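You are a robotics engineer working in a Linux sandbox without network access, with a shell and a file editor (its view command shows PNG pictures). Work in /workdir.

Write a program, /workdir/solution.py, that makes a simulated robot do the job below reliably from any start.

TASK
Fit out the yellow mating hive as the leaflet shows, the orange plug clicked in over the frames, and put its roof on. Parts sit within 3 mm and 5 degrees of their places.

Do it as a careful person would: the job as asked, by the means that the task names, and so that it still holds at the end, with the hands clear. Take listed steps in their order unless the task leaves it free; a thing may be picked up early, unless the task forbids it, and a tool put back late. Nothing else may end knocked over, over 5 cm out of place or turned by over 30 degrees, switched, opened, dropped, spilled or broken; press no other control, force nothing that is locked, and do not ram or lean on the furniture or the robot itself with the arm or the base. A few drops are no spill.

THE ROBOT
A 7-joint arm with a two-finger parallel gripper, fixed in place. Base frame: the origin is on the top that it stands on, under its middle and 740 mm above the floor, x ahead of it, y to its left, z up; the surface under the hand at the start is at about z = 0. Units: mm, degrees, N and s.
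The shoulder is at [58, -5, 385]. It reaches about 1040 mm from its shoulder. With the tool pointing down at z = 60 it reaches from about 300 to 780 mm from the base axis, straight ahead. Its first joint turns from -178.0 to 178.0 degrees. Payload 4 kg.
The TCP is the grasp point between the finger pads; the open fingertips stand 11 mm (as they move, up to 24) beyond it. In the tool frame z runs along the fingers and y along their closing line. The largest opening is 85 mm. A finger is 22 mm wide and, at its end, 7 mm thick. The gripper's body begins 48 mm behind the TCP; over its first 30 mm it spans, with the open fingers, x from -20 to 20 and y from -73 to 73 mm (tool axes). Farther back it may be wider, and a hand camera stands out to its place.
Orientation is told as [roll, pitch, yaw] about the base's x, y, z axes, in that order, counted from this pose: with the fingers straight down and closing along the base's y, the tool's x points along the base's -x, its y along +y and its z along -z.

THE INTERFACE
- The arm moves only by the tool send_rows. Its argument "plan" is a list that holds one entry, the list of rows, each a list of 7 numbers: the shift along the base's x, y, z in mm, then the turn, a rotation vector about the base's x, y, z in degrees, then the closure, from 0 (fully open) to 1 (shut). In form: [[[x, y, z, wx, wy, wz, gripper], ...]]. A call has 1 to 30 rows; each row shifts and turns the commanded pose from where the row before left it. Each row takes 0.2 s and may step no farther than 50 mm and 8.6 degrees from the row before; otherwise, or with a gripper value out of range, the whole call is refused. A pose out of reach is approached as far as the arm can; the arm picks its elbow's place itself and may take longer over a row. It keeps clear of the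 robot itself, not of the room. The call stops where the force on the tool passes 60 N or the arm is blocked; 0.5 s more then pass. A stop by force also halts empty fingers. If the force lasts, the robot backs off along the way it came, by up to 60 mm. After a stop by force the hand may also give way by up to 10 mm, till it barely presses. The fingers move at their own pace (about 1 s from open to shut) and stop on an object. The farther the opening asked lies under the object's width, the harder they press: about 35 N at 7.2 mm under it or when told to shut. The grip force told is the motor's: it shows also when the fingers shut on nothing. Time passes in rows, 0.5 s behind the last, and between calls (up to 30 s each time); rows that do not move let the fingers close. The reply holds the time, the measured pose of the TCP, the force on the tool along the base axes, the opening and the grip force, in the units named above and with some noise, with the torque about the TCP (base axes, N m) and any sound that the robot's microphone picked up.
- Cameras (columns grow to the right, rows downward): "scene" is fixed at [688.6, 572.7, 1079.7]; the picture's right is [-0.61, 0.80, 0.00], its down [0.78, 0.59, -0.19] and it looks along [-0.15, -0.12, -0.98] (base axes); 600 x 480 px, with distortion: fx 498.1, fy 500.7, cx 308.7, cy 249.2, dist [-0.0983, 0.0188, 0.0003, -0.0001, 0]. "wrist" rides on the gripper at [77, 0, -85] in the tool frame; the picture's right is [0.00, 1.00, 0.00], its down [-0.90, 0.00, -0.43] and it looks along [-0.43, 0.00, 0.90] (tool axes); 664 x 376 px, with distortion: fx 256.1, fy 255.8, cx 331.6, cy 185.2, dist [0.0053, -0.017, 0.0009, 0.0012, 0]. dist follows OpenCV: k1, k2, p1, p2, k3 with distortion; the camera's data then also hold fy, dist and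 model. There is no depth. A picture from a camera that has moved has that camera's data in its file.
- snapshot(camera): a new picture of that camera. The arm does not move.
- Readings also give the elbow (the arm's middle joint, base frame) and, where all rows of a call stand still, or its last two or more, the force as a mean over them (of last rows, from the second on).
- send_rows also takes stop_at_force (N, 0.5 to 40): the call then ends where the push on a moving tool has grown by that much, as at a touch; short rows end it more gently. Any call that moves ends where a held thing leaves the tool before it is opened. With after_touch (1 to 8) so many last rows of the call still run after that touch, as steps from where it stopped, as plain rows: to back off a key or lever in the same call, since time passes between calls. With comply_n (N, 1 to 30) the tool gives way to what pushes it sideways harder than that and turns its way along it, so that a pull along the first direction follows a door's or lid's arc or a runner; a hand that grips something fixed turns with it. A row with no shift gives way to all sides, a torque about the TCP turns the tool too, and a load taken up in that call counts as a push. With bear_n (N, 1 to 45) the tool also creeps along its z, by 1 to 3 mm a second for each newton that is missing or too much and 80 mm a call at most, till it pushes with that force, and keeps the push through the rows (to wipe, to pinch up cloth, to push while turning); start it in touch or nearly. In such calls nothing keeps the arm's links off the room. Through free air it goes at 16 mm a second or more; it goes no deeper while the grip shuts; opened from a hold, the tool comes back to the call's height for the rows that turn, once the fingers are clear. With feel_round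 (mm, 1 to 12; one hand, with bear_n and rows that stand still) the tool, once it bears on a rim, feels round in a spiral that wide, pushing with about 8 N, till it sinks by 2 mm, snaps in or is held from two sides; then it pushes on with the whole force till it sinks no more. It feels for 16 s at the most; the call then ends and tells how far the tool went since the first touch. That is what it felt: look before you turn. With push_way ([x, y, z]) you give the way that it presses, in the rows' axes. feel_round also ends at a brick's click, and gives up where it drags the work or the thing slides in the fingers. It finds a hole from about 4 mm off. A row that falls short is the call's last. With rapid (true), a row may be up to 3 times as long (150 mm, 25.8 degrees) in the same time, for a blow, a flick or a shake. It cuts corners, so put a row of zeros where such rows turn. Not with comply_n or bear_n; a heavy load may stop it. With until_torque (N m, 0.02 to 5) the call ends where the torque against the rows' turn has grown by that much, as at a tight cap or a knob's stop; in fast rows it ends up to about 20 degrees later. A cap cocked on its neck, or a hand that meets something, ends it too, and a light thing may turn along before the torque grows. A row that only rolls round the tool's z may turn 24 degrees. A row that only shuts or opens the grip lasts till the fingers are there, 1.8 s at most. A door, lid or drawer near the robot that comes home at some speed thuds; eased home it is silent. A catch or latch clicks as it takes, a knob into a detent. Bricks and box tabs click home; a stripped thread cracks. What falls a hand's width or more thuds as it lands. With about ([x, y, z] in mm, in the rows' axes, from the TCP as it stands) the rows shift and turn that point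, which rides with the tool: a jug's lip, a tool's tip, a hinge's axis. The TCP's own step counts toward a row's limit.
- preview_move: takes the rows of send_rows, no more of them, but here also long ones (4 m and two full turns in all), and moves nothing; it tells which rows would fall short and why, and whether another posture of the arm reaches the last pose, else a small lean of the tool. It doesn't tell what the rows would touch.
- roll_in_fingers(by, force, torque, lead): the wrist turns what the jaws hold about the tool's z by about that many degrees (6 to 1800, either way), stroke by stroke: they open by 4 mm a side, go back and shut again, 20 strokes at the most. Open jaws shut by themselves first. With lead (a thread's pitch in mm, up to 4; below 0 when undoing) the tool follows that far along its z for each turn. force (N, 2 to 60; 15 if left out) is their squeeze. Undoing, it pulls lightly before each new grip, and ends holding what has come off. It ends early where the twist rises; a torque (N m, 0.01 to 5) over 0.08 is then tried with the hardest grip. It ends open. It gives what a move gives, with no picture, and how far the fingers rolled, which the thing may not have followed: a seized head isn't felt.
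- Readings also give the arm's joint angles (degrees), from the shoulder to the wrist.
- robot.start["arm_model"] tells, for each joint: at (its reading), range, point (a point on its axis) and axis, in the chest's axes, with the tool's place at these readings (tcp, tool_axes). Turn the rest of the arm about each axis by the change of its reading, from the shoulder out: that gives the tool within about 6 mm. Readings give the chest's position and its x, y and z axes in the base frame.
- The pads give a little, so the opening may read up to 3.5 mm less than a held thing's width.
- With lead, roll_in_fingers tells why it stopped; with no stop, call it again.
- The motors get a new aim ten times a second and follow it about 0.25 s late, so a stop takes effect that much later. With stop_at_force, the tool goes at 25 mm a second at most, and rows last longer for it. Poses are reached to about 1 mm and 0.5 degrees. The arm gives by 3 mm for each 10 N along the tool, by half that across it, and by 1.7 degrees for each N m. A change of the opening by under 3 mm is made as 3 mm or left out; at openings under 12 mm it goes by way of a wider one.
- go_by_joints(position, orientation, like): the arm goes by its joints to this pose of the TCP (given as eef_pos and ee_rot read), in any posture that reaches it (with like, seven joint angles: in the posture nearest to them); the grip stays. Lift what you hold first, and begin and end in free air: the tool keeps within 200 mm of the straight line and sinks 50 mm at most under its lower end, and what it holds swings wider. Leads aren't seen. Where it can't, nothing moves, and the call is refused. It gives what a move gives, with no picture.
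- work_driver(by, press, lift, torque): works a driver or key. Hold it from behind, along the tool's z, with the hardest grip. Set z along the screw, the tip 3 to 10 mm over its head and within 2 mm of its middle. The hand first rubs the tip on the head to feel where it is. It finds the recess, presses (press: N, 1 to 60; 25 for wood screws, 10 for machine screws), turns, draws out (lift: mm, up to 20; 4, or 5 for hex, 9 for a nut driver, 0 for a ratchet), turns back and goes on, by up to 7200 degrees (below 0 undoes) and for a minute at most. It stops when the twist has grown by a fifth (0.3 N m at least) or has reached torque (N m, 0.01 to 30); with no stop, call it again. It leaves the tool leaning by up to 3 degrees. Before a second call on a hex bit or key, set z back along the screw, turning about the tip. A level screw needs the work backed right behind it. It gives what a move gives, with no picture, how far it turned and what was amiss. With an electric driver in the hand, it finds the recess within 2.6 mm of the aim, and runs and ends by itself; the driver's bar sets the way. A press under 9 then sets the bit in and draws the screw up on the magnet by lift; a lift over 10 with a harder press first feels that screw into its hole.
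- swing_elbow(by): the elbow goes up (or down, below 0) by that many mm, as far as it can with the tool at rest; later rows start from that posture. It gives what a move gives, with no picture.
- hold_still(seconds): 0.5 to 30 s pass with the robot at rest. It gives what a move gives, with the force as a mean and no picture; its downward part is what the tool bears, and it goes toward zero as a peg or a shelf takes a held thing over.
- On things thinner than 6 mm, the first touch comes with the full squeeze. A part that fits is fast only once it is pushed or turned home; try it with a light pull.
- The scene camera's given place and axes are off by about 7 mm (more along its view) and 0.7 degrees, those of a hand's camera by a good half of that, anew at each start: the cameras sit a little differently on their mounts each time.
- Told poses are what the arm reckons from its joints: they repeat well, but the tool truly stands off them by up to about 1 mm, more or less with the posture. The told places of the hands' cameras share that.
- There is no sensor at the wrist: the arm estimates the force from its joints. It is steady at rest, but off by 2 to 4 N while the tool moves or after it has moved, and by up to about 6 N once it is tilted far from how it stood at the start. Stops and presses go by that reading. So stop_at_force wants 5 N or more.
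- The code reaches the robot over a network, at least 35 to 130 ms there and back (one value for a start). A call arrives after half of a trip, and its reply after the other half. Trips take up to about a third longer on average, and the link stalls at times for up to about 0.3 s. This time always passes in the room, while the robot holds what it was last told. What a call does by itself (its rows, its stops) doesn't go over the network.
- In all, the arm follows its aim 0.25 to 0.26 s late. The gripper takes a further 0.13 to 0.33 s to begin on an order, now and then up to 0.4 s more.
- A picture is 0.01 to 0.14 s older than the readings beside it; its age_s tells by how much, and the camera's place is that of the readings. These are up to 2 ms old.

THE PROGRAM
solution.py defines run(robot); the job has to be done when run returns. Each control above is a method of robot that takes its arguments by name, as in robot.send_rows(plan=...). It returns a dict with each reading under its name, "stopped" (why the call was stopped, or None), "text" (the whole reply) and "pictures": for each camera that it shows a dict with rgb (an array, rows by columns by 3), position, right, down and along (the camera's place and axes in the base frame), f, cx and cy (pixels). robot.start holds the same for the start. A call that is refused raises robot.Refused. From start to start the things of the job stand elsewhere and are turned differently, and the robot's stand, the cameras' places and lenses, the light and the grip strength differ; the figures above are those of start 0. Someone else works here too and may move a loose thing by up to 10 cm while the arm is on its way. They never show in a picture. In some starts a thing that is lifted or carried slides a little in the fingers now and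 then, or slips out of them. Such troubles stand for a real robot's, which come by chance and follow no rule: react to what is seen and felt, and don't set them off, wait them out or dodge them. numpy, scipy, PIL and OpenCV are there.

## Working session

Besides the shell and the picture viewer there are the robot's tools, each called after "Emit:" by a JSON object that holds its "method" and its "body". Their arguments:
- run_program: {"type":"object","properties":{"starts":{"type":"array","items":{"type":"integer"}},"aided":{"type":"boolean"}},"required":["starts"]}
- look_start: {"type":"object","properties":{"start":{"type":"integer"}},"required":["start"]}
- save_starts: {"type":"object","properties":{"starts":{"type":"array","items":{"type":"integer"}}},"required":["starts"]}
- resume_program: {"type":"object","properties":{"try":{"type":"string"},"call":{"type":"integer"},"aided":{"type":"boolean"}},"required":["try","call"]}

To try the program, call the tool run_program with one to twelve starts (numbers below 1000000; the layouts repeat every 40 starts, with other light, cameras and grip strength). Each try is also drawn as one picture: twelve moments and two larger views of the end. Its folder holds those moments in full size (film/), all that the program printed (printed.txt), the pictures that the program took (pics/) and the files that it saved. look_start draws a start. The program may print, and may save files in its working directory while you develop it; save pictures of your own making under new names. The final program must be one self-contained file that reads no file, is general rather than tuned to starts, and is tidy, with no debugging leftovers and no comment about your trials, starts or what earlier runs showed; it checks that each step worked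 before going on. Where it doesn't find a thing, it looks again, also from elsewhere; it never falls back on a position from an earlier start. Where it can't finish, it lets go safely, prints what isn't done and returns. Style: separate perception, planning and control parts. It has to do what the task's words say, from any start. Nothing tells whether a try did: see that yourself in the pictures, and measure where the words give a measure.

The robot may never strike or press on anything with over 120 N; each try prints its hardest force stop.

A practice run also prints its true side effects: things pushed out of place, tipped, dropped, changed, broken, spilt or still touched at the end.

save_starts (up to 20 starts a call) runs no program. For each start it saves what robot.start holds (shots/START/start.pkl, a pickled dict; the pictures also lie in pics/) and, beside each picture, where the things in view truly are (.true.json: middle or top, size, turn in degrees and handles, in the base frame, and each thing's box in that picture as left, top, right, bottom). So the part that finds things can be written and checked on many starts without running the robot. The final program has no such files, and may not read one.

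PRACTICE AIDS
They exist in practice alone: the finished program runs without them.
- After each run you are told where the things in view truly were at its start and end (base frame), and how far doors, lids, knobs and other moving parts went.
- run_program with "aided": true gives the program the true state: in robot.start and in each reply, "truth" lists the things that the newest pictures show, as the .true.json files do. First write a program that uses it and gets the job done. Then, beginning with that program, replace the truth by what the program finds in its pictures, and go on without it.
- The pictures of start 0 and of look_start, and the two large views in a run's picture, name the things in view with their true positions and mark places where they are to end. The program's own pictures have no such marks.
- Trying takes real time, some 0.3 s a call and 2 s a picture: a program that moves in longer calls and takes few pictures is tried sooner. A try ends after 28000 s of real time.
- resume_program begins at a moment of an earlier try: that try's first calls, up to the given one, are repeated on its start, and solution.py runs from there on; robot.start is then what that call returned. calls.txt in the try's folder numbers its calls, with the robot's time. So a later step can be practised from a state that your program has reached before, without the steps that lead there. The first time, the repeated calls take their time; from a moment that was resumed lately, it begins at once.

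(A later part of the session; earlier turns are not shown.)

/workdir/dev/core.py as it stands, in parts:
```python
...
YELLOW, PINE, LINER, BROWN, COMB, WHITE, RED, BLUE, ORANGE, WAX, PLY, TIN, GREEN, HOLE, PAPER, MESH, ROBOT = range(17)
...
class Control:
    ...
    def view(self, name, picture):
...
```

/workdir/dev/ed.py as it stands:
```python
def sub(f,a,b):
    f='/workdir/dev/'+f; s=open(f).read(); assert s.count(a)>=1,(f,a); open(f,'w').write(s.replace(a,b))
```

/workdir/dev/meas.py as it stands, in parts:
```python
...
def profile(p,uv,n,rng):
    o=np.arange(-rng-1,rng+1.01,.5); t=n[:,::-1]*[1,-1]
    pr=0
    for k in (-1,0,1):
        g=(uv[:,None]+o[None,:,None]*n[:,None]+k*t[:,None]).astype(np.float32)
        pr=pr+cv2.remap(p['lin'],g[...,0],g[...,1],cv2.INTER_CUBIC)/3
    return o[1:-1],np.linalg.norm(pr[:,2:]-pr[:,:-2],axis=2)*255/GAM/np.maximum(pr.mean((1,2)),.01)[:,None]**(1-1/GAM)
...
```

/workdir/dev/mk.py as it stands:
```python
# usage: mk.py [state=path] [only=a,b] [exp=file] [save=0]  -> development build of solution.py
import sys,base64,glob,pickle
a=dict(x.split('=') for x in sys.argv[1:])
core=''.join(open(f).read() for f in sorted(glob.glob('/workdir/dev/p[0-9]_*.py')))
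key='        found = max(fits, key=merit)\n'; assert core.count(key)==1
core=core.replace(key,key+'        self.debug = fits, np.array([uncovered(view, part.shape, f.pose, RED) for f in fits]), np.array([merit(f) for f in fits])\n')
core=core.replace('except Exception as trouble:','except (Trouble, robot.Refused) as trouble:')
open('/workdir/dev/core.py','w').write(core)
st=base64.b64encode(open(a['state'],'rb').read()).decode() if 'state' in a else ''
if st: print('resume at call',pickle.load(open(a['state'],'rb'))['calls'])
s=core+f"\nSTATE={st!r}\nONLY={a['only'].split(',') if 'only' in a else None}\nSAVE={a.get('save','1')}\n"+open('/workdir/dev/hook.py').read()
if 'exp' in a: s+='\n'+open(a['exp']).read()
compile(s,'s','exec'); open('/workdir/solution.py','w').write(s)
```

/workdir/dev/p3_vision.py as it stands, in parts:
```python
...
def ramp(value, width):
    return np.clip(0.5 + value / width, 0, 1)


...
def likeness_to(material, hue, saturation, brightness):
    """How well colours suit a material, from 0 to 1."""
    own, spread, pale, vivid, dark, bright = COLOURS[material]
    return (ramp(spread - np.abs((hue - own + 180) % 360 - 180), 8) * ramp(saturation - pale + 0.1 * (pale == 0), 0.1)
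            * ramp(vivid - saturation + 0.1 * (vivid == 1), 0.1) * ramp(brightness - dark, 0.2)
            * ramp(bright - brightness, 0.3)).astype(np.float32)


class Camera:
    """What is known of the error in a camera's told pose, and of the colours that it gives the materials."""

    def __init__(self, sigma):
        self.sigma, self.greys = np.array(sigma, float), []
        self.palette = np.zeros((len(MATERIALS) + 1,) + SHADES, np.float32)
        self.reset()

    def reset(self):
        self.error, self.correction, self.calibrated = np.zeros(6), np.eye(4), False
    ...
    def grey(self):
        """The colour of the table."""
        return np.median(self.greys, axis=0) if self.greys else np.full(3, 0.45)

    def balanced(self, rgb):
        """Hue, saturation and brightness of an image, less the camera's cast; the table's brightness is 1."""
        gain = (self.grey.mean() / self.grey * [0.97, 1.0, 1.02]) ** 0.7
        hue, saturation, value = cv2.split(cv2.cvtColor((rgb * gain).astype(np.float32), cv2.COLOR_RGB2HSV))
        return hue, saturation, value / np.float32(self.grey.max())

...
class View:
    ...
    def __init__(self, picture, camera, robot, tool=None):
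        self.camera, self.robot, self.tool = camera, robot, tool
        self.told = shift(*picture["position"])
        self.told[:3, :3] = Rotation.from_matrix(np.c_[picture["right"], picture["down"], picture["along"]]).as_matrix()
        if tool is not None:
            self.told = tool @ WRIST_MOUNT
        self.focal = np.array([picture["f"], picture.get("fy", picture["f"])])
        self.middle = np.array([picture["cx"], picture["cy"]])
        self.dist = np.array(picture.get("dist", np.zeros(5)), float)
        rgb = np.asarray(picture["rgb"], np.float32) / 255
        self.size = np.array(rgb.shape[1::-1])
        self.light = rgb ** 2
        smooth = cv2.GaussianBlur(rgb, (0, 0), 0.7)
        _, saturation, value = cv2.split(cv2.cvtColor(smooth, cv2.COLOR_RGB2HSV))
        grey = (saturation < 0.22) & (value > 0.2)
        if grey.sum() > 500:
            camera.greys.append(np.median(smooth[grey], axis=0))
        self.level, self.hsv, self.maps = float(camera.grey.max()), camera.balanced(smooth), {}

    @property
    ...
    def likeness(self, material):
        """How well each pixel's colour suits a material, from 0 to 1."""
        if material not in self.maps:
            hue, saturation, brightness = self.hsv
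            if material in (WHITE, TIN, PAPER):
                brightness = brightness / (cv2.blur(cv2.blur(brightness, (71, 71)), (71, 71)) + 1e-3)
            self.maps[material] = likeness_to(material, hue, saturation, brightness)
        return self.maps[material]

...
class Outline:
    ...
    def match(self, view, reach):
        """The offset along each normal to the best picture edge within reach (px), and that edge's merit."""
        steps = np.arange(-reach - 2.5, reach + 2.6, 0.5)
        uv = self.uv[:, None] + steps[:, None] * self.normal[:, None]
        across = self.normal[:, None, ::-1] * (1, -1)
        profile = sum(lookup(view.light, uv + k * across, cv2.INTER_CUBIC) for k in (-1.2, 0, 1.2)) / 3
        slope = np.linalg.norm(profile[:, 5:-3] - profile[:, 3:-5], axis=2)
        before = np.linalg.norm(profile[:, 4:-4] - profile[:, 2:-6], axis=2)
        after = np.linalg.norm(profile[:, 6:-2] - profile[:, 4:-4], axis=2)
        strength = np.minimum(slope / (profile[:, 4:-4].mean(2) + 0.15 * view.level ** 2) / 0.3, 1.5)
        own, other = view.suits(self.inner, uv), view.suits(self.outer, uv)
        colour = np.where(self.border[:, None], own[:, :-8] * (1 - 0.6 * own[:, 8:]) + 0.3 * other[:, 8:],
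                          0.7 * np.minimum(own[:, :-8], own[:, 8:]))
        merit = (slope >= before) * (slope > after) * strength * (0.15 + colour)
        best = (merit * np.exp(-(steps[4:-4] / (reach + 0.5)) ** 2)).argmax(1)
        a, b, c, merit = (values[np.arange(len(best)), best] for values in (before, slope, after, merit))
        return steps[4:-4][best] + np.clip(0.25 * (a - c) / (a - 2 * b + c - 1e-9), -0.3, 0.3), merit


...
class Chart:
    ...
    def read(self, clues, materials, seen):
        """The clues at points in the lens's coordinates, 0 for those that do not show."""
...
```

```bash
cd /workdir/dev; export OMP_NUM_THREADS=1; cat > e.py <<'EOF'
from ed import sub
sub('p3_vision.py','''class Camera:
''','''def unclipped(rgb, level):
    """An image, and what it may have been before a camera that shows the table at this level has clipped it."""
    clipped = ramp(rgb - 0.965, 0.04)
    shares = 1 - np.float32([0, 0.12, 0]) * (1 - clipped[..., 2:])  # all bright colours but white are warm here
    return [rgb] + [rgb * (1 + clipped * (lift * shares - 1)) for lift in np.arange(1.15, 1.9 * level, 0.17)]


class Camera:
''')
sub('p3_vision.py','''        self.level, self.hsv, self.maps = float(camera.grey.max()), camera.balanced(smooth), {}
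''','''        self.level, self.maps = float(camera.grey.max()), {}
        self.readings = [camera.balanced(image) for image in unclipped(smooth, self.level)]
''')
sub('p3_vision.py','''            hue, saturation, brightness = self.hsv
            if material in (WHITE, TIN, PAPER):
                brightness = brightness / (cv2.blur(cv2.blur(brightness, (71, 71)), (71, 71)) + 1e-3)
            self.maps[material] = likeness_to(material, hue, saturation, brightness)
''','''            unity = 1
            if material in (WHITE, TIN, PAPER):
                unity = cv2.blur(cv2.blur(self.readings[0][2], (71, 71)), (71, 71)) + 1e-3
            self.maps[material] = np.max([likeness_to(material, hue, saturation, brightness / unity)
                                          for hue, saturation, brightness in self.readings], 0)
''')
EOF
python e.py; python mk.py; time (python ox.py 0.9 wrist 41.202 > /tmp/o1.txt & python ox.py 0.9 wrist 41.204 > /tmp/o2.txt; wait); paste /tmp/o1.txt /tmp/o2.txt
```

```text
crown b        n  4 sh 0.85->0.74 min 0.60 <.45  0 <.6  1 err 0.2/0.3 ang 0.1	crown b        n  1 sh 0.86->0.81 min 0.81 <.45  0 <.6  0 err 0.3/0.3 ang 0.1
crown b/hive   n  5 sh 0.93->0.81 min 0.73 <.45  0 <.6  0 err 1.5/1.9 ang 0.7	crown b/hive   n  9 sh 0.89->0.88 min 0.70 <.45  0 <.6  0 err 0.1/0.9 ang 0.2
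exclude/hive   n 18 sh 0.87->0.89 min 0.82 <.45  0 <.6  0 err 0.2/1.8 ang 0.2	exclude/hive   n 16 sh 0.87->0.89 min 0.69 <.45  0 <.6  0 err 0.2/1.8 ang 0.1
exclude/rack   n  1 sh 0.95->0.94 min 0.94 <.45  0 <.6  0 err 0.6/0.6 ang 0.1	feeder         n  1 sh 0.96->0.96 min 0.96 <.45  0 <.6  0 err 0.2/0.2 ang 0.1
feeder         n  5 sh 0.85->0.80 min 0.66 <.45  0 <.6  0 err 0.4/1.2 ang 0.4	feeder/hive    n 21 sh 0.92->0.92 min 0.78 <.45  0 <.6  0 err 0.1/0.2 ang 0.1
feeder/hive    n 22 sh 0.92->0.93 min 0.69 <.45  0 <.6  0 err 0.2/1.9 ang 0.3	frame /hive    n 24 sh 0.83->0.84 min 0.70 <.45  0 <.6  0 err 0.1/1.5 ang 1.9
frame /hive    n 24 sh 0.84->0.82 min 0.73 <.45  0 <.6  0 err 0.1/1.8 ang 1.7	frame /rack    n 12 sh 0.82->0.78 min 0.54 <.45  0 <.6  2 err 0.4/2.5 ang 0.5
frame /rack    n 16 sh 0.82->0.72 min 0.52 <.45  0 <.6  3 err 0.3/0.7 ang 0.4	gate           n  8 sh 0.92->0.89 min 0.84 <.45  0 <.6  0 err 0.2/0.4 ang 0.2
gate           n  4 sh 0.91->0.76 min 0.50 <.45  0 <.6  1 err 0.4/1.1 ang 0.9	gate/hive      n 11 sh 0.78->0.81 min 0.73 <.45  0 <.6  0 err 0.1/2.2 ang 1.4
gate/hive      n 15 sh 0.81->0.82 min 0.72 <.45  0 <.6  0 err 0.1/0.4 ang 0.3	held bcrow     n  3 sh 0.88->0.88 min 0.87 <.45  0 <.6  0 err 0.2/0.3 ang 0.1
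held bcrow     n  4 sh 0.78->0.67 min 0.56 <.45  0 <.6  1 err 0.2/0.5 ang 0.4	held eexcl     n  3 sh 0.92->0.93 min 0.92 <.45  0 <.6  0 err 0.8/0.9 ang 1.0
held eexcl     n  3 sh 0.89->0.87 min 0.87 <.45  0 <.6  0 err 0.9/1.1 ang 1.5	held ffeed     n  3 sh 0.95->0.95 min 0.92 <.45  0 <.6  0 err 0.1/0.1 ang 0.0
held ffeed     n  3 sh 0.93->0.86 min 0.85 <.45  0 <.6  0 err 0.3/4.9 ang 0.5	held ffram     n 12 sh 0.90->0.89 min 0.73 <.45  0 <.6  0 err 0.2/0.4 ang 0.7
held ffram     n 12 sh 0.92->0.90 min 0.84 <.45  0 <.6  0 err 0.3/0.5 ang 0.9	held ggate     n 47 sh 0.91->0.90 min 0.77 <.45  0 <.6  0 err 0.2/2.2 ang 3.0
held ggate     n  4 sh 0.86->0.80 min 0.47 <.45  0 <.6  1 err 0.2/1.0 ang 1.3	held pplug     n  4 sh 0.84->0.81 min 0.71 <.45  0 <.6  0 err 0.2/0.3 ang 0.8
held pplug     n  3 sh 0.83->0.69 min 0.57 <.45  0 <.6  1 err 1.9/2.6 ang 9.9	held rroof     n  3 sh 0.76->0.77 min 0.75 <.45  0 <.6  0 err 0.3/0.4 ang 0.2
held rroof     n  3 sh 0.94->0.70 min 0.50 <.45  0 <.6  1 err 0.6/0.7 ang 0.2	hive           n 87 sh 0.83->0.81 min 0.19 <.45  1 <.6  1 err 0.2/2.9 ang 0.3
hive           n 46 sh 0.83->0.75 min 0.61 <.45  0 <.6  0 err 0.2/3.0 ang 1.7	plug           n  8 sh 0.73->0.70 min 0.62 <.45  0 <.6  0 err 0.3/0.9 ang 0.8
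plug           n  3 sh 0.80->0.69 min 0.57 <.45  0 <.6  1 err 0.2/1.4 ang 4.4	plug re        n  6 sh 0.86->0.85 min 0.64 <.45  0 <.6  0 err 0.0/0.3 ang 0.0
plug re        n 10 sh 0.84->0.82 min 0.62 <.45  0 <.6  0 err 0.1/4.6 ang 0.0	rack           n 18 sh 0.85->0.85 min 0.74 <.45  0 <.6  0 err 0.1/0.4 ang 0.3
rack           n 11 sh 0.79->0.78 min 0.63 <.45  0 <.6  0 err 0.1/0.5 ang 0.2	roof           n  5 sh 0.92->0.87 min 0.71 <.45  0 <.6  0 err 0.4/0.9 ang 0.3
roof           n  4 sh 0.85->0.86 min 0.71 <.45  0 <.6  0 err 0.6/0.7 ang 0.4	
real	1m10.576s
user	2m0.162s
sys	0m0.308s
```

```bash
cd /workdir/dev; export OMP_NUM_THREADS=1; cat > e.py <<'EOF'
from ed import sub
sub('p3_vision.py','''        strength = np.minimum(slope / (profile[:, 4:-4].mean(2) + 0.15 * view.level ** 2) / 0.3, 1.5)
''','''        crisp = 0.3 * min(0.62 / view.level, 1) ** 1.5  # clipping takes some of the contrast
        strength = np.minimum(slope / (profile[:, 4:-4].mean(2) + 0.15 * view.level ** 2) / crisp, 1.5)
''')
EOF
python e.py; python mk.py; (python ox.py 0.9 wrist 41.202 > /tmp/o1.txt & python ox.py 0.9 wrist 41.204 > /tmp/o2.txt; wait); paste /tmp/o1.txt /tmp/o2.txt | sed -E 's/<.45 +0 //g; s/ +/ /g'; ls *.py | tr '\n' ' '; cat tv.py | head -40 | cut -c1-200
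```

```text
crown b n 4 sh 0.85->0.75 min 0.60 <.6 1 err 0.2/0.4 ang 0.1	crown b n 1 sh 0.86->0.29 min 0.29 <.45 1 <.6 1 err 4.0/4.0 ang 0.1
crown b/hive n 5 sh 0.93->0.83 min 0.78 <.6 0 err 1.0/1.5 ang 0.5	crown b/hive n 9 sh 0.89->0.88 min 0.68 <.6 0 err 0.1/3.0 ang 0.8
exclude/hive n 18 sh 0.87->0.89 min 0.82 <.6 0 err 0.2/1.8 ang 0.2	exclude/hive n 16 sh 0.87->0.90 min 0.80 <.6 0 err 0.2/1.8 ang 0.1
exclude/rack n 1 sh 0.95->0.94 min 0.94 <.6 0 err 0.5/0.5 ang 0.1	feeder n 1 sh 0.96->0.97 min 0.97 <.6 0 err 0.1/0.1 ang 0.1
feeder n 5 sh 0.85->0.80 min 0.66 <.6 0 err 2.4/3.5 ang 0.7	feeder/hive n 21 sh 0.92->0.92 min 0.78 <.6 0 err 0.1/0.2 ang 0.1
feeder/hive n 22 sh 0.92->0.93 min 0.69 <.6 0 err 0.2/1.8 ang 0.2	frame /hive n 24 sh 0.83->0.86 min 0.69 <.6 0 err 0.1/1.6 ang 1.9
frame /hive n 24 sh 0.84->0.83 min 0.68 <.6 0 err 0.1/2.4 ang 1.7	frame /rack n 12 sh 0.82->0.81 min 0.60 <.6 0 err 0.5/2.8 ang 0.5
frame /rack n 16 sh 0.82->0.74 min 0.58 <.6 1 err 0.3/0.7 ang 0.4	gate n 8 sh 0.92->0.89 min 0.84 <.6 0 err 0.2/0.4 ang 0.2
gate n 4 sh 0.91->0.78 min 0.57 <.6 1 err 0.4/0.7 ang 0.8	gate/hive n 10 sh 0.78->0.81 min 0.71 <.6 0 err 0.1/0.3 ang 0.2
gate/hive n 15 sh 0.81->0.83 min 0.74 <.6 0 err 0.1/0.4 ang 0.3	held bcrow n 3 sh 0.88->0.90 min 0.87 <.6 0 err 0.2/0.2 ang 0.1
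held bcrow n 4 sh 0.78->0.68 min 0.59 <.6 1 err 0.5/0.9 ang 0.4	held eexcl n 3 sh 0.92->0.93 min 0.92 <.6 0 err 0.8/0.9 ang 1.0
held eexcl n 3 sh 0.89->0.87 min 0.87 <.6 0 err 0.9/1.1 ang 1.5	held ffeed n 3 sh 0.95->0.95 min 0.92 <.6 0 err 0.1/0.1 ang 0.0
held ffeed n 3 sh 0.93->0.87 min 0.85 <.6 0 err 0.3/5.1 ang 0.4	held ffram n 12 sh 0.90->0.91 min 0.78 <.6 0 err 0.1/0.4 ang 0.7
held ffram n 12 sh 0.92->0.90 min 0.85 <.6 0 err 0.3/0.5 ang 0.9	held ggate n 47 sh 0.91->0.92 min 0.86 <.6 0 err 0.2/2.1 ang 3.0
held ggate n 4 sh 0.86->0.80 min 0.47 <.6 1 err 0.2/1.0 ang 1.3	held pplug n 4 sh 0.84->0.82 min 0.73 <.6 0 err 0.2/0.3 ang 0.8
held pplug n 3 sh 0.83->0.76 min 0.71 <.6 0 err 1.9/2.0 ang 6.4	held rroof n 3 sh 0.76->0.79 min 0.77 <.6 0 err 0.3/0.5 ang 0.2
held rroof n 3 sh 0.94->0.76 min 0.57 <.6 1 err 0.6/0.7 ang 0.3	hive n 87 sh 0.83->0.83 min 0.63 <.6 0 err 0.2/1.2 ang 0.3
hive n 46 sh 0.83->0.78 min 0.67 <.6 0 err 0.2/2.5 ang 1.6	plug n 8 sh 0.73->0.75 min 0.65 <.6 0 err 0.3/1.0 ang 1.1
plug n 3 sh 0.80->0.74 min 0.60 <.6 0 err 0.3/1.4 ang 4.6	plug re n 6 sh 0.86->0.86 min 0.68 <.6 0 err 0.1/0.5 ang 0.0
plug re n 10 sh 0.84->0.81 min 0.52 <.6 1 err 0.2/2.1 ang 0.1	rack n 18 sh 0.85->0.87 min 0.76 <.6 0 err 0.1/0.4 ang 0.3
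rack n 11 sh 0.79->0.78 min 0.60 <.6 1 err 0.2/3.9 ang 1.0	roof n 5 sh 0.92->0.84 min 0.74 <.6 0 err 1.6/3.2 ang 0.4
roof n 4 sh 0.85->0.88 min 0.76 <.6 0 err 0.7/1.9 ang 1.1	
chk.py core.py core_old.py dims.py drops.py dry.py e.py e1.py e2.py e3.py e4.py e5.py e6.py e7.py e8.py ed.py expo.py final_v1.py final_v2.py final_v3.py fl1.py ft.py g1.py g2.py g3.py g4.py g5.py gen.py hook.py hsum.py ht.py kin0.py kin_test.py kinds.py lint.py m1.py m2.py m3.py m4.py meas.py mk.py mont.py moved.py ox.py p1_geometry.py p2_models.py p3_vision.py p4_kit.py p5_planning.py p6_control.py p7_job.py paths.py phys.py pm.py r1.py rec.py recsum.py rf1.py rf2.py rf3.py rv.py show.py slides.py slips.py sw.py sw2.py t1.py t10.py t11.py t12.py t13.py t14.py t15.py t16.py t17.py t18.py t19.py t2.py t20.py t21.py t22.py t23.py t24.py t25.py t26.py t27.py t28.py t29.py t3.py t30.py t31.py t32.py t33.py t34.py t35.py t36.py t37.py t38.py t39.py t4.py t40.py t41.py t42.py t43.py t44.py t45.py t46.py t47.py t48.py t49.py t5.py t6.py t7.py t8.py t9.py trace.py tv.py u1.py u2.py u3.py u4.py u5.py w1.py w2.py w3.py w4.py w5.py w6.py wu.py x50.py xlib.py zone.py import pickle,json,time,sys,glob
from core import *
import meas
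np.set_printoptions(precision=2,suppress=True,linewidth=170)
def hand(tool,w): return [(finger_shape(round(w)),tool),(palm_shape(round(w)),tool)]
def xview(run,name,cam,camname='wrist'):
    p=meas.load(run,name,camname); r=pickle.load(open(f'/workdir/runs/{run}/x_{name}.pkl','rb')); w=r.get('gripper_width',85)
    v=View(p,cam,hand(p['tool'],w)[:1],p['tool'] if camname=='wrist' else None); v.rgb=p['rgb']; v.name=p['name']; v.p=p; v.w=w
    return v
GATE_LYING=shift(z=2.9)@turn(x=75.56)
def true_things(th):
    out=[]
    for t in th:
        n=t['name'].split()[-1]; c=t['centre']; Z=turn(z=t['yaw']); P=shift(*c)@Z
        if n=='hive': out.append((n,HIVE,P@shift(0,15,-57)))
        if n=='frame': out.append((n,FRAME,P@shift(z=43)))
        if n=='excluder': out+= [(n,EXCLUDER,P@shift(z=47.3)),('rack',RACK,P@shift(-98,0,-c[2]))]
        if n=='gate': out.append((n,GATE,shift(c[0],c[1],3.5)@Z@turn(x=75.56)@shift(0,9.5,-40)))
        if n=='feeder': out.append((n,FEEDER,P@shift(z=-45)))
        if n=='board': out.append((n,BOARD,P@shift(z=-c[2])))
        if n=='roof': out.append((n,ROOF,P@shift(z=-31)))
        if n=='plug': out.append((n,PLUG,P@turn(y=90)@shift(z=1.5)))
        if n=='rest': out.append((n,REST,P@shift(z=-12)))
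        if n=='leaflet': out.append((n,LEAFLET,P@shift(0,-103,-133)@LEAFLET_LEAN))
    return out
def draw(v,bodies,others=(),s=2,rgb=None):
    im=cv2.resize((v.rgb if rgb is None else rgb)[:,:,::-1],None,fx=s,fy=s,interpolation=cv2.INTER_CUBIC)
    for i,(sh,P) in enumerate(bodies):
        o=Outline(v,sh,P,[b for j,b in enumerate(bodies) if j!=i]+list(others)+v.robot,spacing=8/s)
        if not len(o.uv): continue
        d,m=o.match(v,2.)
        for uv,dd,mm in zip(o.uv,d,m):
            cv2.circle(im,tuple(int(a) for a in np.round((uv+.5)*s-.5)),1,(255,0,255) if mm<.1 else (0,255,0) if abs(dd)<.6 else (0,0,255),-1)
    return im
def wire(v,bodies,im,s,col=(0,255,255)):
    for sh,P in bodies:
        pts,_=Outline.edge_points(sh,carry(inverse(P),v.pose[:3,3]),1.0)
        for uv in v.project(carry(P,pts)):
            a,b=np.round((uv+.5)*s-.5).astype(int)
            if 0<=a<im.shape[1] and 0<=b<im.shape[0]: im[b,a]=col
```

```bash
cd /workdir/dev; ls; grep -n "crisp" p3_vision.py; diff <(cat final_v3.py) <(cat p1_geometry.py p2_models.py p3_vision.py p4_kit.py p5_planning.py p6_control.py p7_job.py) | head -120; cat build.sh; cat ox.py
```

```text
bak24
bak26
bak31
bak34
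bak41
build.sh
cases
chk.py
core.py
core_old.py
dims.py
dn.sh
dropnear.tpl
drops.py
dry.py
e.py
e1.py
e2.py
e3.py
e4.py
e5.py
e6.py
e7.py
e8.py
ed.py
expo.py
final_v1.py
final_v2.py
final_v3.py
fl1.py
ft.py
g1.py
g2.py
g3.py
g4.py
g5.py
gen.py
hive1.pkl
hook.py
hsum.py
ht.py
kin0.py
kin_test.py
kinds.py
lg.sh
lint.py
m1.py
m2.py
m3.py
m4.py
meas.py
mk.py
mont.py
moved.py
old1
ox.py
p1_geometry.py
p2_models.py
p3_vision.py
p4_kit.py
p5_planning.py
p6_control.py
p7_job.py
par.sh
paths.py
phys.py
pm.py
r1.py
rec.py
recall.sh
recsum.py
rf1.py
rf2.py
rf3.py
rv.py
s1.pkl
sceneerr.pkl
show.py
slides.py
slips.py
sw.py
sw2.py
t1.py
t10.py
t11.py
t12.py
t13.py
t14.py
t15.py
t16.py
t17.py
t18.py
t19.py
t2.py
t20.py
t21.py
t22.py
t23.py
t24.py
t25.py
t26.py
t27.py
t28.py
t29.py
t3.py
t30.py
t31.py
t32.py
t33.py
t34.py
t35.py
t36.py
t37.py
t38.py
t39.py
t4.py
t40.py
t41.py
t42.py
t43.py
t44.py
t45.py
t46.py
t47.py
t48.py
t49.py
t5.py
t6.py
t7.py
t8.py
t9.py
tr2
trace.py
traces
tv.py
u1.py
u2.py
u3.py
u4.py
u5.py
w1.py
w2.py
w3.py
w4.py
w5.py
w6.py
wu.py
x50.py
xlib.py
zone.py
239:        crisp = 0.3 * min(0.62 / view.level, 1) ** 1.5  # clipping takes some of the contrast
240:        strength = np.minimum(slope / (profile[:, 4:-4].mean(2) + 0.15 * view.level ** 2) / crisp, 1.5)
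459a460,466
> def unclipped(rgb, level):
>     """An image, and what it may have been before a camera that shows the table at this level has clipped it."""
>     clipped = ramp(rgb - 0.965, 0.04)
>     shares = 1 - np.float32([0, 0.12, 0]) * (1 - clipped[..., 2:])  # all bright colours but white are warm here
>     return [rgb] + [rgb * (1 + clipped * (lift * shares - 1)) for lift in np.arange(1.15, 1.9 * level, 0.17)]
> 
> 
520c527,528
<         self.level, self.hsv, self.maps = float(camera.grey.max()), camera.balanced(smooth), {}
---
>         self.level, self.maps = float(camera.grey.max()), {}
>         self.readings = [camera.balanced(image) for image in unclipped(smooth, self.level)]
555c563
<             hue, saturation, brightness = self.hsv
---
>             unity = 1
557,558c565,567
<                 brightness = brightness / (cv2.blur(cv2.blur(brightness, (71, 71)), (71, 71)) + 1e-3)
<             self.maps[material] = likeness_to(material, hue, saturation, brightness)
---
>                 unity = cv2.blur(cv2.blur(self.readings[0][2], (71, 71)), (71, 71)) + 1e-3
>             self.maps[material] = np.max([likeness_to(material, hue, saturation, brightness / unity)
>                                           for hue, saturation, brightness in self.readings], 0)
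648c657,658
<         strength = np.minimum(slope / (profile[:, 4:-4].mean(2) + 0.15 * view.level ** 2) / 0.3, 1.5)
---
>         crisp = 0.3 * min(0.62 / view.level, 1) ** 1.5  # clipping takes some of the contrast
>         strength = np.minimum(slope / (profile[:, 4:-4].mean(2) + 0.15 * view.level ** 2) / crisp, 1.5)
#!/bin/bash
cd /workdir/dev; cat p[0-9]_*.py > core.py; cp core.py ../solution.py
# ox.py level cam runs...: replay saved views with raised exposure
from rv import *
import collections,copy
def measure(n,call,level):
    d=rundir(n); r=pickle.load(open(f'{d}/v{call:03d}.pkl','rb')); s=r['state']
    w=Worker(FakeRobot(dict(r['reading'],arm_model=s['model']))); restore(w,s); cam=w.control.cameras[r['cam']]; pic=dict(r['pic'])
    if level:
        g=level/cam.grey.max(); cam.greys=[np.minimum(x*g,1) for x in cam.greys]; pic['rgb']=np.clip(pic['rgb']*g,0,255).astype(np.uint8)
    v=w.control.view(r['cam'],pic); k=w.kit; out={}
    if w.held is not None:
        k.gauge(v,w.held); f=k.debug[0][k.debug[2].argmax()]; out['held '+w.held.name.split()[-1][:1].replace('1','f').replace('2','f').replace('3','f').replace('4','f')+w.held.name[:4]]=(f.share,f.count,w.held.pose,w.held)
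    for t in k.things:
        if t.known and t is not w.held and (t.sure or t.carrier is None) and t not in (k.leaflet,):
            lv=t.levelled(t.pose) if t.carrier is None else None
            if v.tool is not None and np.linalg.norm(t.centre-v.pose[:3,3])>330 or lv is None and v.tool is None: continue
            f=k.refit([v],t,table_doubt(v),lv) if lv is not None else k.remeasure([v],t)
            if f.count>=40: out[t.name[:7].rstrip('1234')+('/'+t.carrier.name[:4] if t.carrier else '')+t.name[-1:]*(t in k.frames)]=(f.share,f.count,f.pose,t)
    return out
if __name__=='__main__':
    level,cam=float(sys.argv[1]),sys.argv[2]; T=collections.defaultdict(list)
    for n in sys.argv[3:]:
        cache=f'/tmp/ox_{n}_{cam}.pkl'; base=pickle.load(open(cache,'rb')) if os.path.exists(cache) else {}
        for f in sorted(glob.glob(rundir(n)+'/v*.pkl'))[5::1 if cam=='wrist' else 3]:
            c=int(f[-7:-4])
            if pickle.load(open(f,'rb'))['cam']!=cam: continue
            if c not in base: base[c]={a:b[:3] for a,b in measure(n,c,0).items()}
            new=measure(n,c,level)
            for a,b in base[c].items():
                if a in new and b[0]>0.6: e=new[a][3].offset(b[2],new[a][2]); T[a.rstrip('1234')].append((b[0],new[a][0],e[0],e[1]))
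        pickle.dump(base,open(cache,'wb'))
    for a,L in sorted(T.items()):
        L=np.array(L); print(f'{a:14} n{len(L):3} sh {L[:,0].mean():.2f}->{L[:,1].mean():.2f} min {L[:,1].min():.2f} <.45 {(L[:,1]<.45).sum():2} <.6 {(L[:,1]<.6).sum():2} err {np.median(L[:,2]):.1f}/{L[:,2].max():.1f} ang {L[:,3].max():.1f}')
```

```bash
cd /workdir/dev; export OMP_NUM_THREADS=1; for e in 0 0.7; do sed -i -E "s/(crisp = 0.3 \* min\(0.62 \/ view.level, 1\) \*\* )[0-9.]+/\1$e/" p3_vision.py; python mk.py >/dev/null; echo "== $e"; timeout 280 python ox.py 0.9 wrist 41.202; done
```

```text
== 0
crown b        n  4 sh 0.85->0.74 min 0.60 <.45  0 <.6  1 err 0.2/0.3 ang 0.1
crown b/hive   n  5 sh 0.93->0.81 min 0.73 <.45  0 <.6  0 err 1.5/1.9 ang 0.7
exclude/hive   n 18 sh 0.87->0.89 min 0.82 <.45  0 <.6  0 err 0.2/1.8 ang 0.2
exclude/rack   n  1 sh 0.95->0.94 min 0.94 <.45  0 <.6  0 err 0.6/0.6 ang 0.1
feeder         n  5 sh 0.85->0.80 min 0.66 <.45  0 <.6  0 err 0.4/1.2 ang 0.4
feeder/hive    n 22 sh 0.92->0.93 min 0.69 <.45  0 <.6  0 err 0.2/1.9 ang 0.3
frame /hive    n 24 sh 0.84->0.82 min 0.73 <.45  0 <.6  0 err 0.1/1.8 ang 1.7
frame /rack    n 16 sh 0.82->0.72 min 0.52 <.45  0 <.6  3 err 0.3/0.7 ang 0.4
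gate           n  4 sh 0.91->0.76 min 0.50 <.45  0 <.6  1 err 0.4/1.1 ang 0.9
gate/hive      n 15 sh 0.81->0.82 min 0.72 <.45  0 <.6  0 err 0.1/0.4 ang 0.3
held bcrow     n  4 sh 0.78->0.67 min 0.56 <.45  0 <.6  1 err 0.2/0.5 ang 0.4
held eexcl     n  3 sh 0.89->0.87 min 0.87 <.45  0 <.6  0 err 0.9/1.1 ang 1.5
held ffeed     n  3 sh 0.93->0.86 min 0.85 <.45  0 <.6  0 err 0.3/4.9 ang 0.5
held ffram     n 12 sh 0.92->0.90 min 0.84 <.45  0 <.6  0 err 0.3/0.5 ang 0.9
held ggate     n  4 sh 0.86->0.80 min 0.47 <.45  0 <.6  1 err 0.2/1.0 ang 1.3
held pplug     n  3 sh 0.83->0.69 min 0.57 <.45  0 <.6  1 err 1.9/2.6 ang 9.9
held rroof     n  3 sh 0.94->0.70 min 0.50 <.45  0 <.6  1 err 0.6/0.7 ang 0.2
hive           n 46 sh 0.83->0.75 min 0.61 <.45  0 <.6  0 err 0.2/3.0 ang 1.7
plug           n  3 sh 0.80->0.69 min 0.57 <.45  0 <.6  1 err 0.2/1.4 ang 4.4
plug re        n 10 sh 0.84->0.82 min 0.62 <.45  0 <.6  0 err 0.1/4.6 ang 0.0
rack           n 11 sh 0.79->0.78 min 0.63 <.45  0 <.6  0 err 0.1/0.5 ang 0.2
roof           n  4 sh 0.85->0.86 min 0.71 <.45  0 <.6  0 err 0.6/0.7 ang 0.4
== 0.7
crown b        n  4 sh 0.85->0.75 min 0.60 <.45  0 <.6  0 err 0.2/0.3 ang 0.1
crown b/hive   n  5 sh 0.93->0.82 min 0.76 <.45  0 <.6  0 err 1.1/1.5 ang 0.7
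exclude/hive   n 18 sh 0.87->0.89 min 0.82 <.45  0 <.6  0 err 0.2/1.8 ang 0.2
exclude/rack   n  1 sh 0.95->0.94 min 0.94 <.45  0 <.6  0 err 0.5/0.5 ang 0.1
feeder         n  5 sh 0.85->0.80 min 0.57 <.45  0 <.6  1 err 0.6/3.6 ang 0.4
feeder/hive    n 22 sh 0.92->0.93 min 0.69 <.45  0 <.6  0 err 0.2/1.9 ang 0.2
frame /hive    n 24 sh 0.84->0.82 min 0.72 <.45  0 <.6  0 err 0.1/1.5 ang 1.7
frame /rack    n 16 sh 0.82->0.73 min 0.54 <.45  0 <.6  1 err 0.3/0.7 ang 0.4
gate           n  4 sh 0.91->0.77 min 0.53 <.45  0 <.6  1 err 0.4/1.0 ang 0.9
gate/hive      n 15 sh 0.81->0.83 min 0.73 <.45  0 <.6  0 err 0.1/0.4 ang 0.3
held bcrow     n  4 sh 0.78->0.68 min 0.57 <.45  0 <.6  1 err 0.3/0.5 ang 0.4
held eexcl     n  3 sh 0.89->0.87 min 0.87 <.45  0 <.6  0 err 0.9/1.1 ang 1.5
held ffeed     n  3 sh 0.93->0.86 min 0.86 <.45  0 <.6  0 err 0.3/5.0 ang 0.5
held ffram     n 12 sh 0.92->0.90 min 0.86 <.45  0 <.6  0 err 0.3/0.5 ang 0.9
held ggate     n  4 sh 0.86->0.80 min 0.46 <.45  0 <.6  1 err 0.2/1.0 ang 1.3
held pplug     n  3 sh 0.83->0.73 min 0.65 <.45  0 <.6  0 err 1.9/2.5 ang 9.7
held rroof     n  3 sh 0.94->0.74 min 0.54 <.45  0 <.6  1 err 0.5/0.7 ang 0.3
hive           n 46 sh 0.83->0.77 min 0.62 <.45  0 <.6  0 err 0.2/2.5 ang 1.6
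plug           n  3 sh 0.80->0.71 min 0.58 <.45  0 <.6  1 err 0.2/1.3 ang 4.4
plug re        n 10 sh 0.84->0.83 min 0.65 <.45  0 <.6  0 err 0.2/1.5 ang 0.0
rack           n 11 sh 0.79->0.78 min 0.59 <.45  0 <.6  1 err 0.2/3.5 ang 0.4
roof           n  4 sh 0.85->0.87 min 0.72 <.45  0 <.6  0 err 0.7/2.3 ang 1.1
```

```bash
cd /workdir/dev; python - <<'E'
s=open('p3_vision.py').read()
import re
s=re.sub(r"        crisp = .*\n","",s)
s=s.replace("** 2) / crisp, 1.5)","** 2) / 0.3, 1.5)")
open('p3_vision.py','w').write(s)
E
grep -n "crisp" p3_vision.py; python mk.py; sed -n 1,140p p3_vision.py
```

```text
# =============================================================================
# Perception: pictures, outlines of the models in them, search and fitting
# =============================================================================

WRIST_MOUNT = shift(76.9, 0.0, -84.1) @ turn(-19.99, -19.95, 88.38)
SWELL = 0.6  # px by which blur and bevels may move a whole silhouette in or out

# Per material: hue and its spread (degrees), least and most saturation, least and most brightness.
# Brightness counts from the table's for coloured materials, and from that of the surroundings for grey ones.
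COLOURS = {
    YELLOW: (46, 8, 0.34, 1.0, 0.4, 9), PINE: (36, 9, 0.18, 0.48, 0.6, 9), LINER: (29, 8, 0.26, 0.62, 0.15, 1.6),
    BROWN: (23, 7, 0.22, 0.62, 0.2, 1.6), COMB: (39, 11, 0.42, 1.0, 0.2, 9), WHITE: (0, 999, 0.0, 0.16, 1.1, 9),
    RED: (0, 12, 0.27, 1.0, 0.3, 9), BLUE: (215, 14, 0.33, 1.0, 0.1, 9), ORANGE: (25, 8, 0.5, 1.0, 0.7, 9),
    WAX: (41, 9, 0.33, 0.8, 0.7, 9), PLY: (39, 10, 0.15, 0.44, 0.98, 9), TIN: (0, 999, 0.0, 0.2, 1.04, 9),
    GREEN: (150, 35, 0.1, 1.0, 0.0, 0.8), HOLE: (0, 999, 0.0, 1.0, 0.0, 0.85), PAPER: (0, 999, 0.0, 0.15, 1.1, 9),
}

# Shades are counted in steps of redness, blueness, brightness (as logarithms) and grain.
SHADES, SHADE_STEP, SHADE_ZERO = (36, 30, 12, 5), np.array([0.04, 0.08, 0.22, 0.077]), np.array([14, 20, 12, 0])


def ramp(value, width):
    return np.clip(0.5 + value / width, 0, 1)


def lookup(image, uv, interpolation=cv2.INTER_LINEAR):
    """Image values at an array of pixel positions with at least two leading axes."""
    flat = uv.reshape(len(uv), -1, 2).astype(np.float32)
    values = cv2.remap(image, flat, None, interpolation, borderMode=cv2.BORDER_REPLICATE)
    return values.reshape(uv.shape[:-1] + image.shape[2:])


def likeness_to(material, hue, saturation, brightness):
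    """How well colours suit a material, from 0 to 1."""
    own, spread, pale, vivid, dark, bright = COLOURS[material]
    return (ramp(spread - np.abs((hue - own + 180) % 360 - 180), 8) * ramp(saturation - pale + 0.1 * (pale == 0), 0.1)
            * ramp(vivid - saturation + 0.1 * (vivid == 1), 0.1) * ramp(brightness - dark, 0.2)
            * ramp(bright - brightness, 0.3)).astype(np.float32)


def unclipped(rgb, level):
    """An image, and what it may have been before a camera that shows the table at this level has clipped it."""
    clipped = ramp(rgb - 0.965, 0.04)
    shares = 1 - np.float32([0, 0.12, 0]) * (1 - clipped[..., 2:])  # all bright colours but white are warm here
    return [rgb] + [rgb * (1 + clipped * (lift * shares - 1)) for lift in np.arange(1.15, 1.9 * level, 0.17)]


class Camera:
    """What is known of the error in a camera's told pose, and of the colours that it gives the materials."""

    def __init__(self, sigma):
        self.sigma, self.greys = np.array(sigma, float), []
        self.palette = np.zeros((len(MATERIALS) + 1,) + SHADES, np.float32)
        self.reset()

    def reset(self):
        self.error, self.correction, self.calibrated = np.zeros(6), np.eye(4), False

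    def correct(self):
        self.correction = shift(*self.error[:3]) @ turn(*self.error[3:])

    @property
    def grey(self):
        """The colour of the table."""
        return np.median(self.greys, axis=0) if self.greys else np.full(3, 0.45)

    def balanced(self, rgb):
        """Hue, saturation and brightness of an image, less the camera's cast; the table's brightness is 1."""
        gain = (self.grey.mean() / self.grey * [0.97, 1.0, 1.02]) ** 0.7
        hue, saturation, value = cv2.split(cv2.cvtColor((rgb * gain).astype(np.float32), cv2.COLOR_RGB2HSV))
        return hue, saturation, value / np.float32(self.grey.max())

    def odds(self):
        """Log frequencies of each material's shades: loose ones for a part in new light, and strict ones."""
        counts = self.palette / (self.palette.sum((1, 2, 3, 4), keepdims=True) + 1e-9)
        near, far = (gaussian_filter(counts, spread, mode="nearest").reshape(len(counts), -1)
                     for spread in ((0, 0.7, 0.7, 1.3, 0.6), (0, 1.8, 1.5, 3.5, 0.8)))
        red, blue, green, _ = ((np.indices(SHADES).reshape(4, -1).T + 0.5 - SHADE_ZERO) * SHADE_STEP).T
        colours = self.balanced(np.maximum(np.exp(np.dstack([red + green, green, blue + green])) - 0.02, 0))
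        loose = 0.3 * near + 0.3 * far
        loose[MESH] += loose[WHITE]
        for material in set(COLOURS) - {WHITE, TIN, PAPER, HOLE}:
            likeness = likeness_to(material, *colours)[0]
            loose[material] += 0.4 * likeness / likeness.sum()
        return np.log(loose + 1e-5), np.log(0.9 * near + 0.1 * far + 2e-5)


class View:
    """One picture. `robot` lists the robot's bodies as (shape, pose); `tool` is given for the wrist camera."""

    def __init__(self, picture, camera, robot, tool=None):
        self.camera, self.robot, self.tool = camera, robot, tool
        self.told = shift(*picture["position"])
        self.told[:3, :3] = Rotation.from_matrix(np.c_[picture["right"], picture["down"], picture["along"]]).as_matrix()
        if tool is not None:
            self.told = tool @ WRIST_MOUNT
        self.focal = np.array([picture["f"], picture.get("fy", picture["f"])])
        self.middle = np.array([picture["cx"], picture["cy"]])
        self.dist = np.array(picture.get("dist", np.zeros(5)), float)
        rgb = np.asarray(picture["rgb"], np.float32) / 255
        self.size = np.array(rgb.shape[1::-1])
        self.light = rgb ** 2
        smooth = cv2.GaussianBlur(rgb, (0, 0), 0.7)
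        _, saturation, value = cv2.split(cv2.cvtColor(smooth, cv2.COLOR_RGB2HSV))
        grey = (saturation < 0.22) & (value > 0.2)
        if grey.sum() > 500:
            camera.greys.append(np.median(smooth[grey], axis=0))
        self.level, self.maps = float(camera.grey.max()), {}
        self.readings = [camera.balanced(image) for image in unclipped(smooth, self.level)]

    @property
    def pose(self):
        return self.told @ self.camera.correction

    def distort(self, xy):
        k1, k2, p1, p2, k3 = self.dist
        x, y = xy[..., 0], xy[..., 1]
        r = np.minimum(x * x + y * y, 3.0)
        scale = 1 + r * (k1 + r * (k2 + r * k3))
        return np.stack([x * scale + 2 * p1 * x * y + p2 * (r + 2 * x * x),
                         y * scale + 2 * p2 * x * y + p1 * (r + 2 * y * y)], -1)

    def project(self, points):
        local = carry(inverse(self.pose), points)
        return self.distort(local[..., :2] / np.maximum(local[..., 2:], 1.0)) * self.focal + self.middle

    def rays(self, uv):
        seen = (uv - self.middle) / self.focal
        xy = seen.copy()
        for _ in range(8):
            xy += seen - self.distort(xy)
        return unit(np.concatenate([xy, np.ones_like(xy[..., :1])], -1)) @ self.pose[:3, :3].T

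    def shows(self, uv, border=4):
        return np.all((uv > border) & (uv < self.size - 1 - border), -1)

    def scale(self, point):
        """Pixels per mm at a point."""
        return self.focal[0] / max(carry(inverse(self.pose), point)[2], 40.0)
```

Emit:
{"method": "run_program", "body": {"starts": [122,225], "aided": true}}

```text
start 122: the program ran to its end; ended at 809 s after 560 calls; force stops 0; side effects: none; picture: runs/059_start122/film.png
truly, at the start (base frame, mm): yellow mating hive middle [492.0, 534.0, 57.0], turned 179.0 degrees; little comb frame middle [290.0, 550.0, 51.0], turned 177.0 degrees; little comb frame middle [250.0, 552.0, 51.0], turned 177.0 degrees; little comb frame middle [210.0, 555.0, 51.0], turned 177.0 degrees; little comb frame middle [170.0, 557.0, 51.0], turned 177.0 degrees; white queen excluder middle [132.0, 559.0, 55.0], turned 177.0 degrees; red entrance gate middle [328.0, 365.0, 3.0], turned -42.0 degrees; blue bee feeder middle [138.0, 350.0, 45.0], turned -178.0 degrees; plywood crown board middle [781.0, 354.0, 12.0], turned -2.0 degrees; tin hive roof middle [813.0, 539.0, 31.0], turned 178.0 degrees; orange cell plug middle [522.0, 368.0, 14.0], turned -35.0 degrees; hive leaflet middle [625.0, 117.0, 133.0], turned -180.0 degrees; wooden plug rest middle [230.0, 295.0, 12.0], turned 180.0 degrees
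truly, at the end (base frame, mm): yellow mating hive middle [492.0, 533.0, 57.0], turned 179.0 degrees; red entrance gate middle [545.0, 602.0, 52.0], turned 179.0 degrees; tin hive roof middle [492.0, 519.0, 133.0], turned 179.0 degrees; slotted frame holder middle [194.0, 556.0, 15.0], turned 177.0 degrees; wooden plug rest middle [230.0, 295.0, 12.0], turned 180.0 degrees
[199  284s] TROUBLE it slipped out of the fingers
[202  286s]  > hunt frame 1
[560  809s] END cpu 129 shots 85

start 225: the program ran to its end; ended at 758 s after 546 calls; force stops 0; side effects: none; picture: runs/059_start225/film.png
truly, at the start (base frame, mm): yellow mating hive middle [504.0, 479.0, 57.0], turned 88.0 degrees; little comb frame middle [299.0, 558.0, 51.0], turned 179.0 degrees; little comb frame middle [259.0, 559.0, 51.0], turned 179.0 degrees; little comb frame middle [219.0, 560.0, 51.0], turned 179.0 degrees; little comb frame middle [179.0, 560.0, 51.0], turned 179.0 degrees; white queen excluder middle [141.0, 561.0, 55.0], turned 179.0 degrees; red entrance gate middle [317.0, 395.0, 3.0], turned -58.0 degrees; blue bee feeder middle [148.0, 300.0, 45.0], turned -19.0 degrees; plywood crown board middle [828.0, 322.0, 12.0], turned -162.0 degrees; tin hive roof middle [837.0, 529.0, 31.0], turned 177.0 degrees; orange cell plug middle [371.0, 529.0, 14.0], turned -145.0 degrees; wooden plug rest middle [230.0, 295.0, 12.0], turned 180.0 degrees; slotted frame holder middle [203.0, 560.0, 15.0], turned 179.0 degrees
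truly, at the end (base frame, mm): yellow mating hive middle [504.0, 480.0, 57.0], turned 89.0 degrees; red entrance gate middle [572.0, 426.0, 52.0], turned 89.0 degrees; tin hive roof middle [488.0, 480.0, 133.0], turned -91.0 degrees; wooden plug rest middle [230.0, 295.0, 12.0], turned 180.0 degrees; slotted frame holder middle [203.0, 560.0, 15.0], turned 179.0 degrees; hive leaflet middle [579.0, 70.0, 133.0], turned -179.0 degrees
[ 96  144s] TROUBLE there is no free way
[101  150s] TROUBLE there is no free way
[545  758s] END cpu 93 shots 83
```

```bash
cd /workdir/dev; export OMP_NUM_THREADS=1; ls ../runs | tail -5; grep -c crisp p3_vision.py; timeout 200 python chk.py 059 2>&1 | tail -20; grep -n -B6 -A4 "no free way" ../runs/059_start225/printed.txt | cut -c1-170 | head -60
```

```text
056_start122
056_start123
056_start124
059_start122
059_start225
0
122 10 snap ex:0.3/0 ga:0.2/0 fe:2.1/1 bo:0.7/0 ro:1.0/0 pl:0.8/0 fr3:0.8/0 fr2:0.7/0 fr1:0.6/0 fr0:0.6/0
225 10 snap ex:1.2/0 ga:1.3/0 fe:0.7/0 bo:1.0/1 ro:1.0/0 pl:2.0/0 fr3:0.8/0 fr2:0.8/1 fr1:0.6/1 fr0:1.7/1
1:[ 96  144s] TROUBLE there is no free way
2:[101  150s] TROUBLE there is no free way
3-[545  758s] END cpu 93 shots 83
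```

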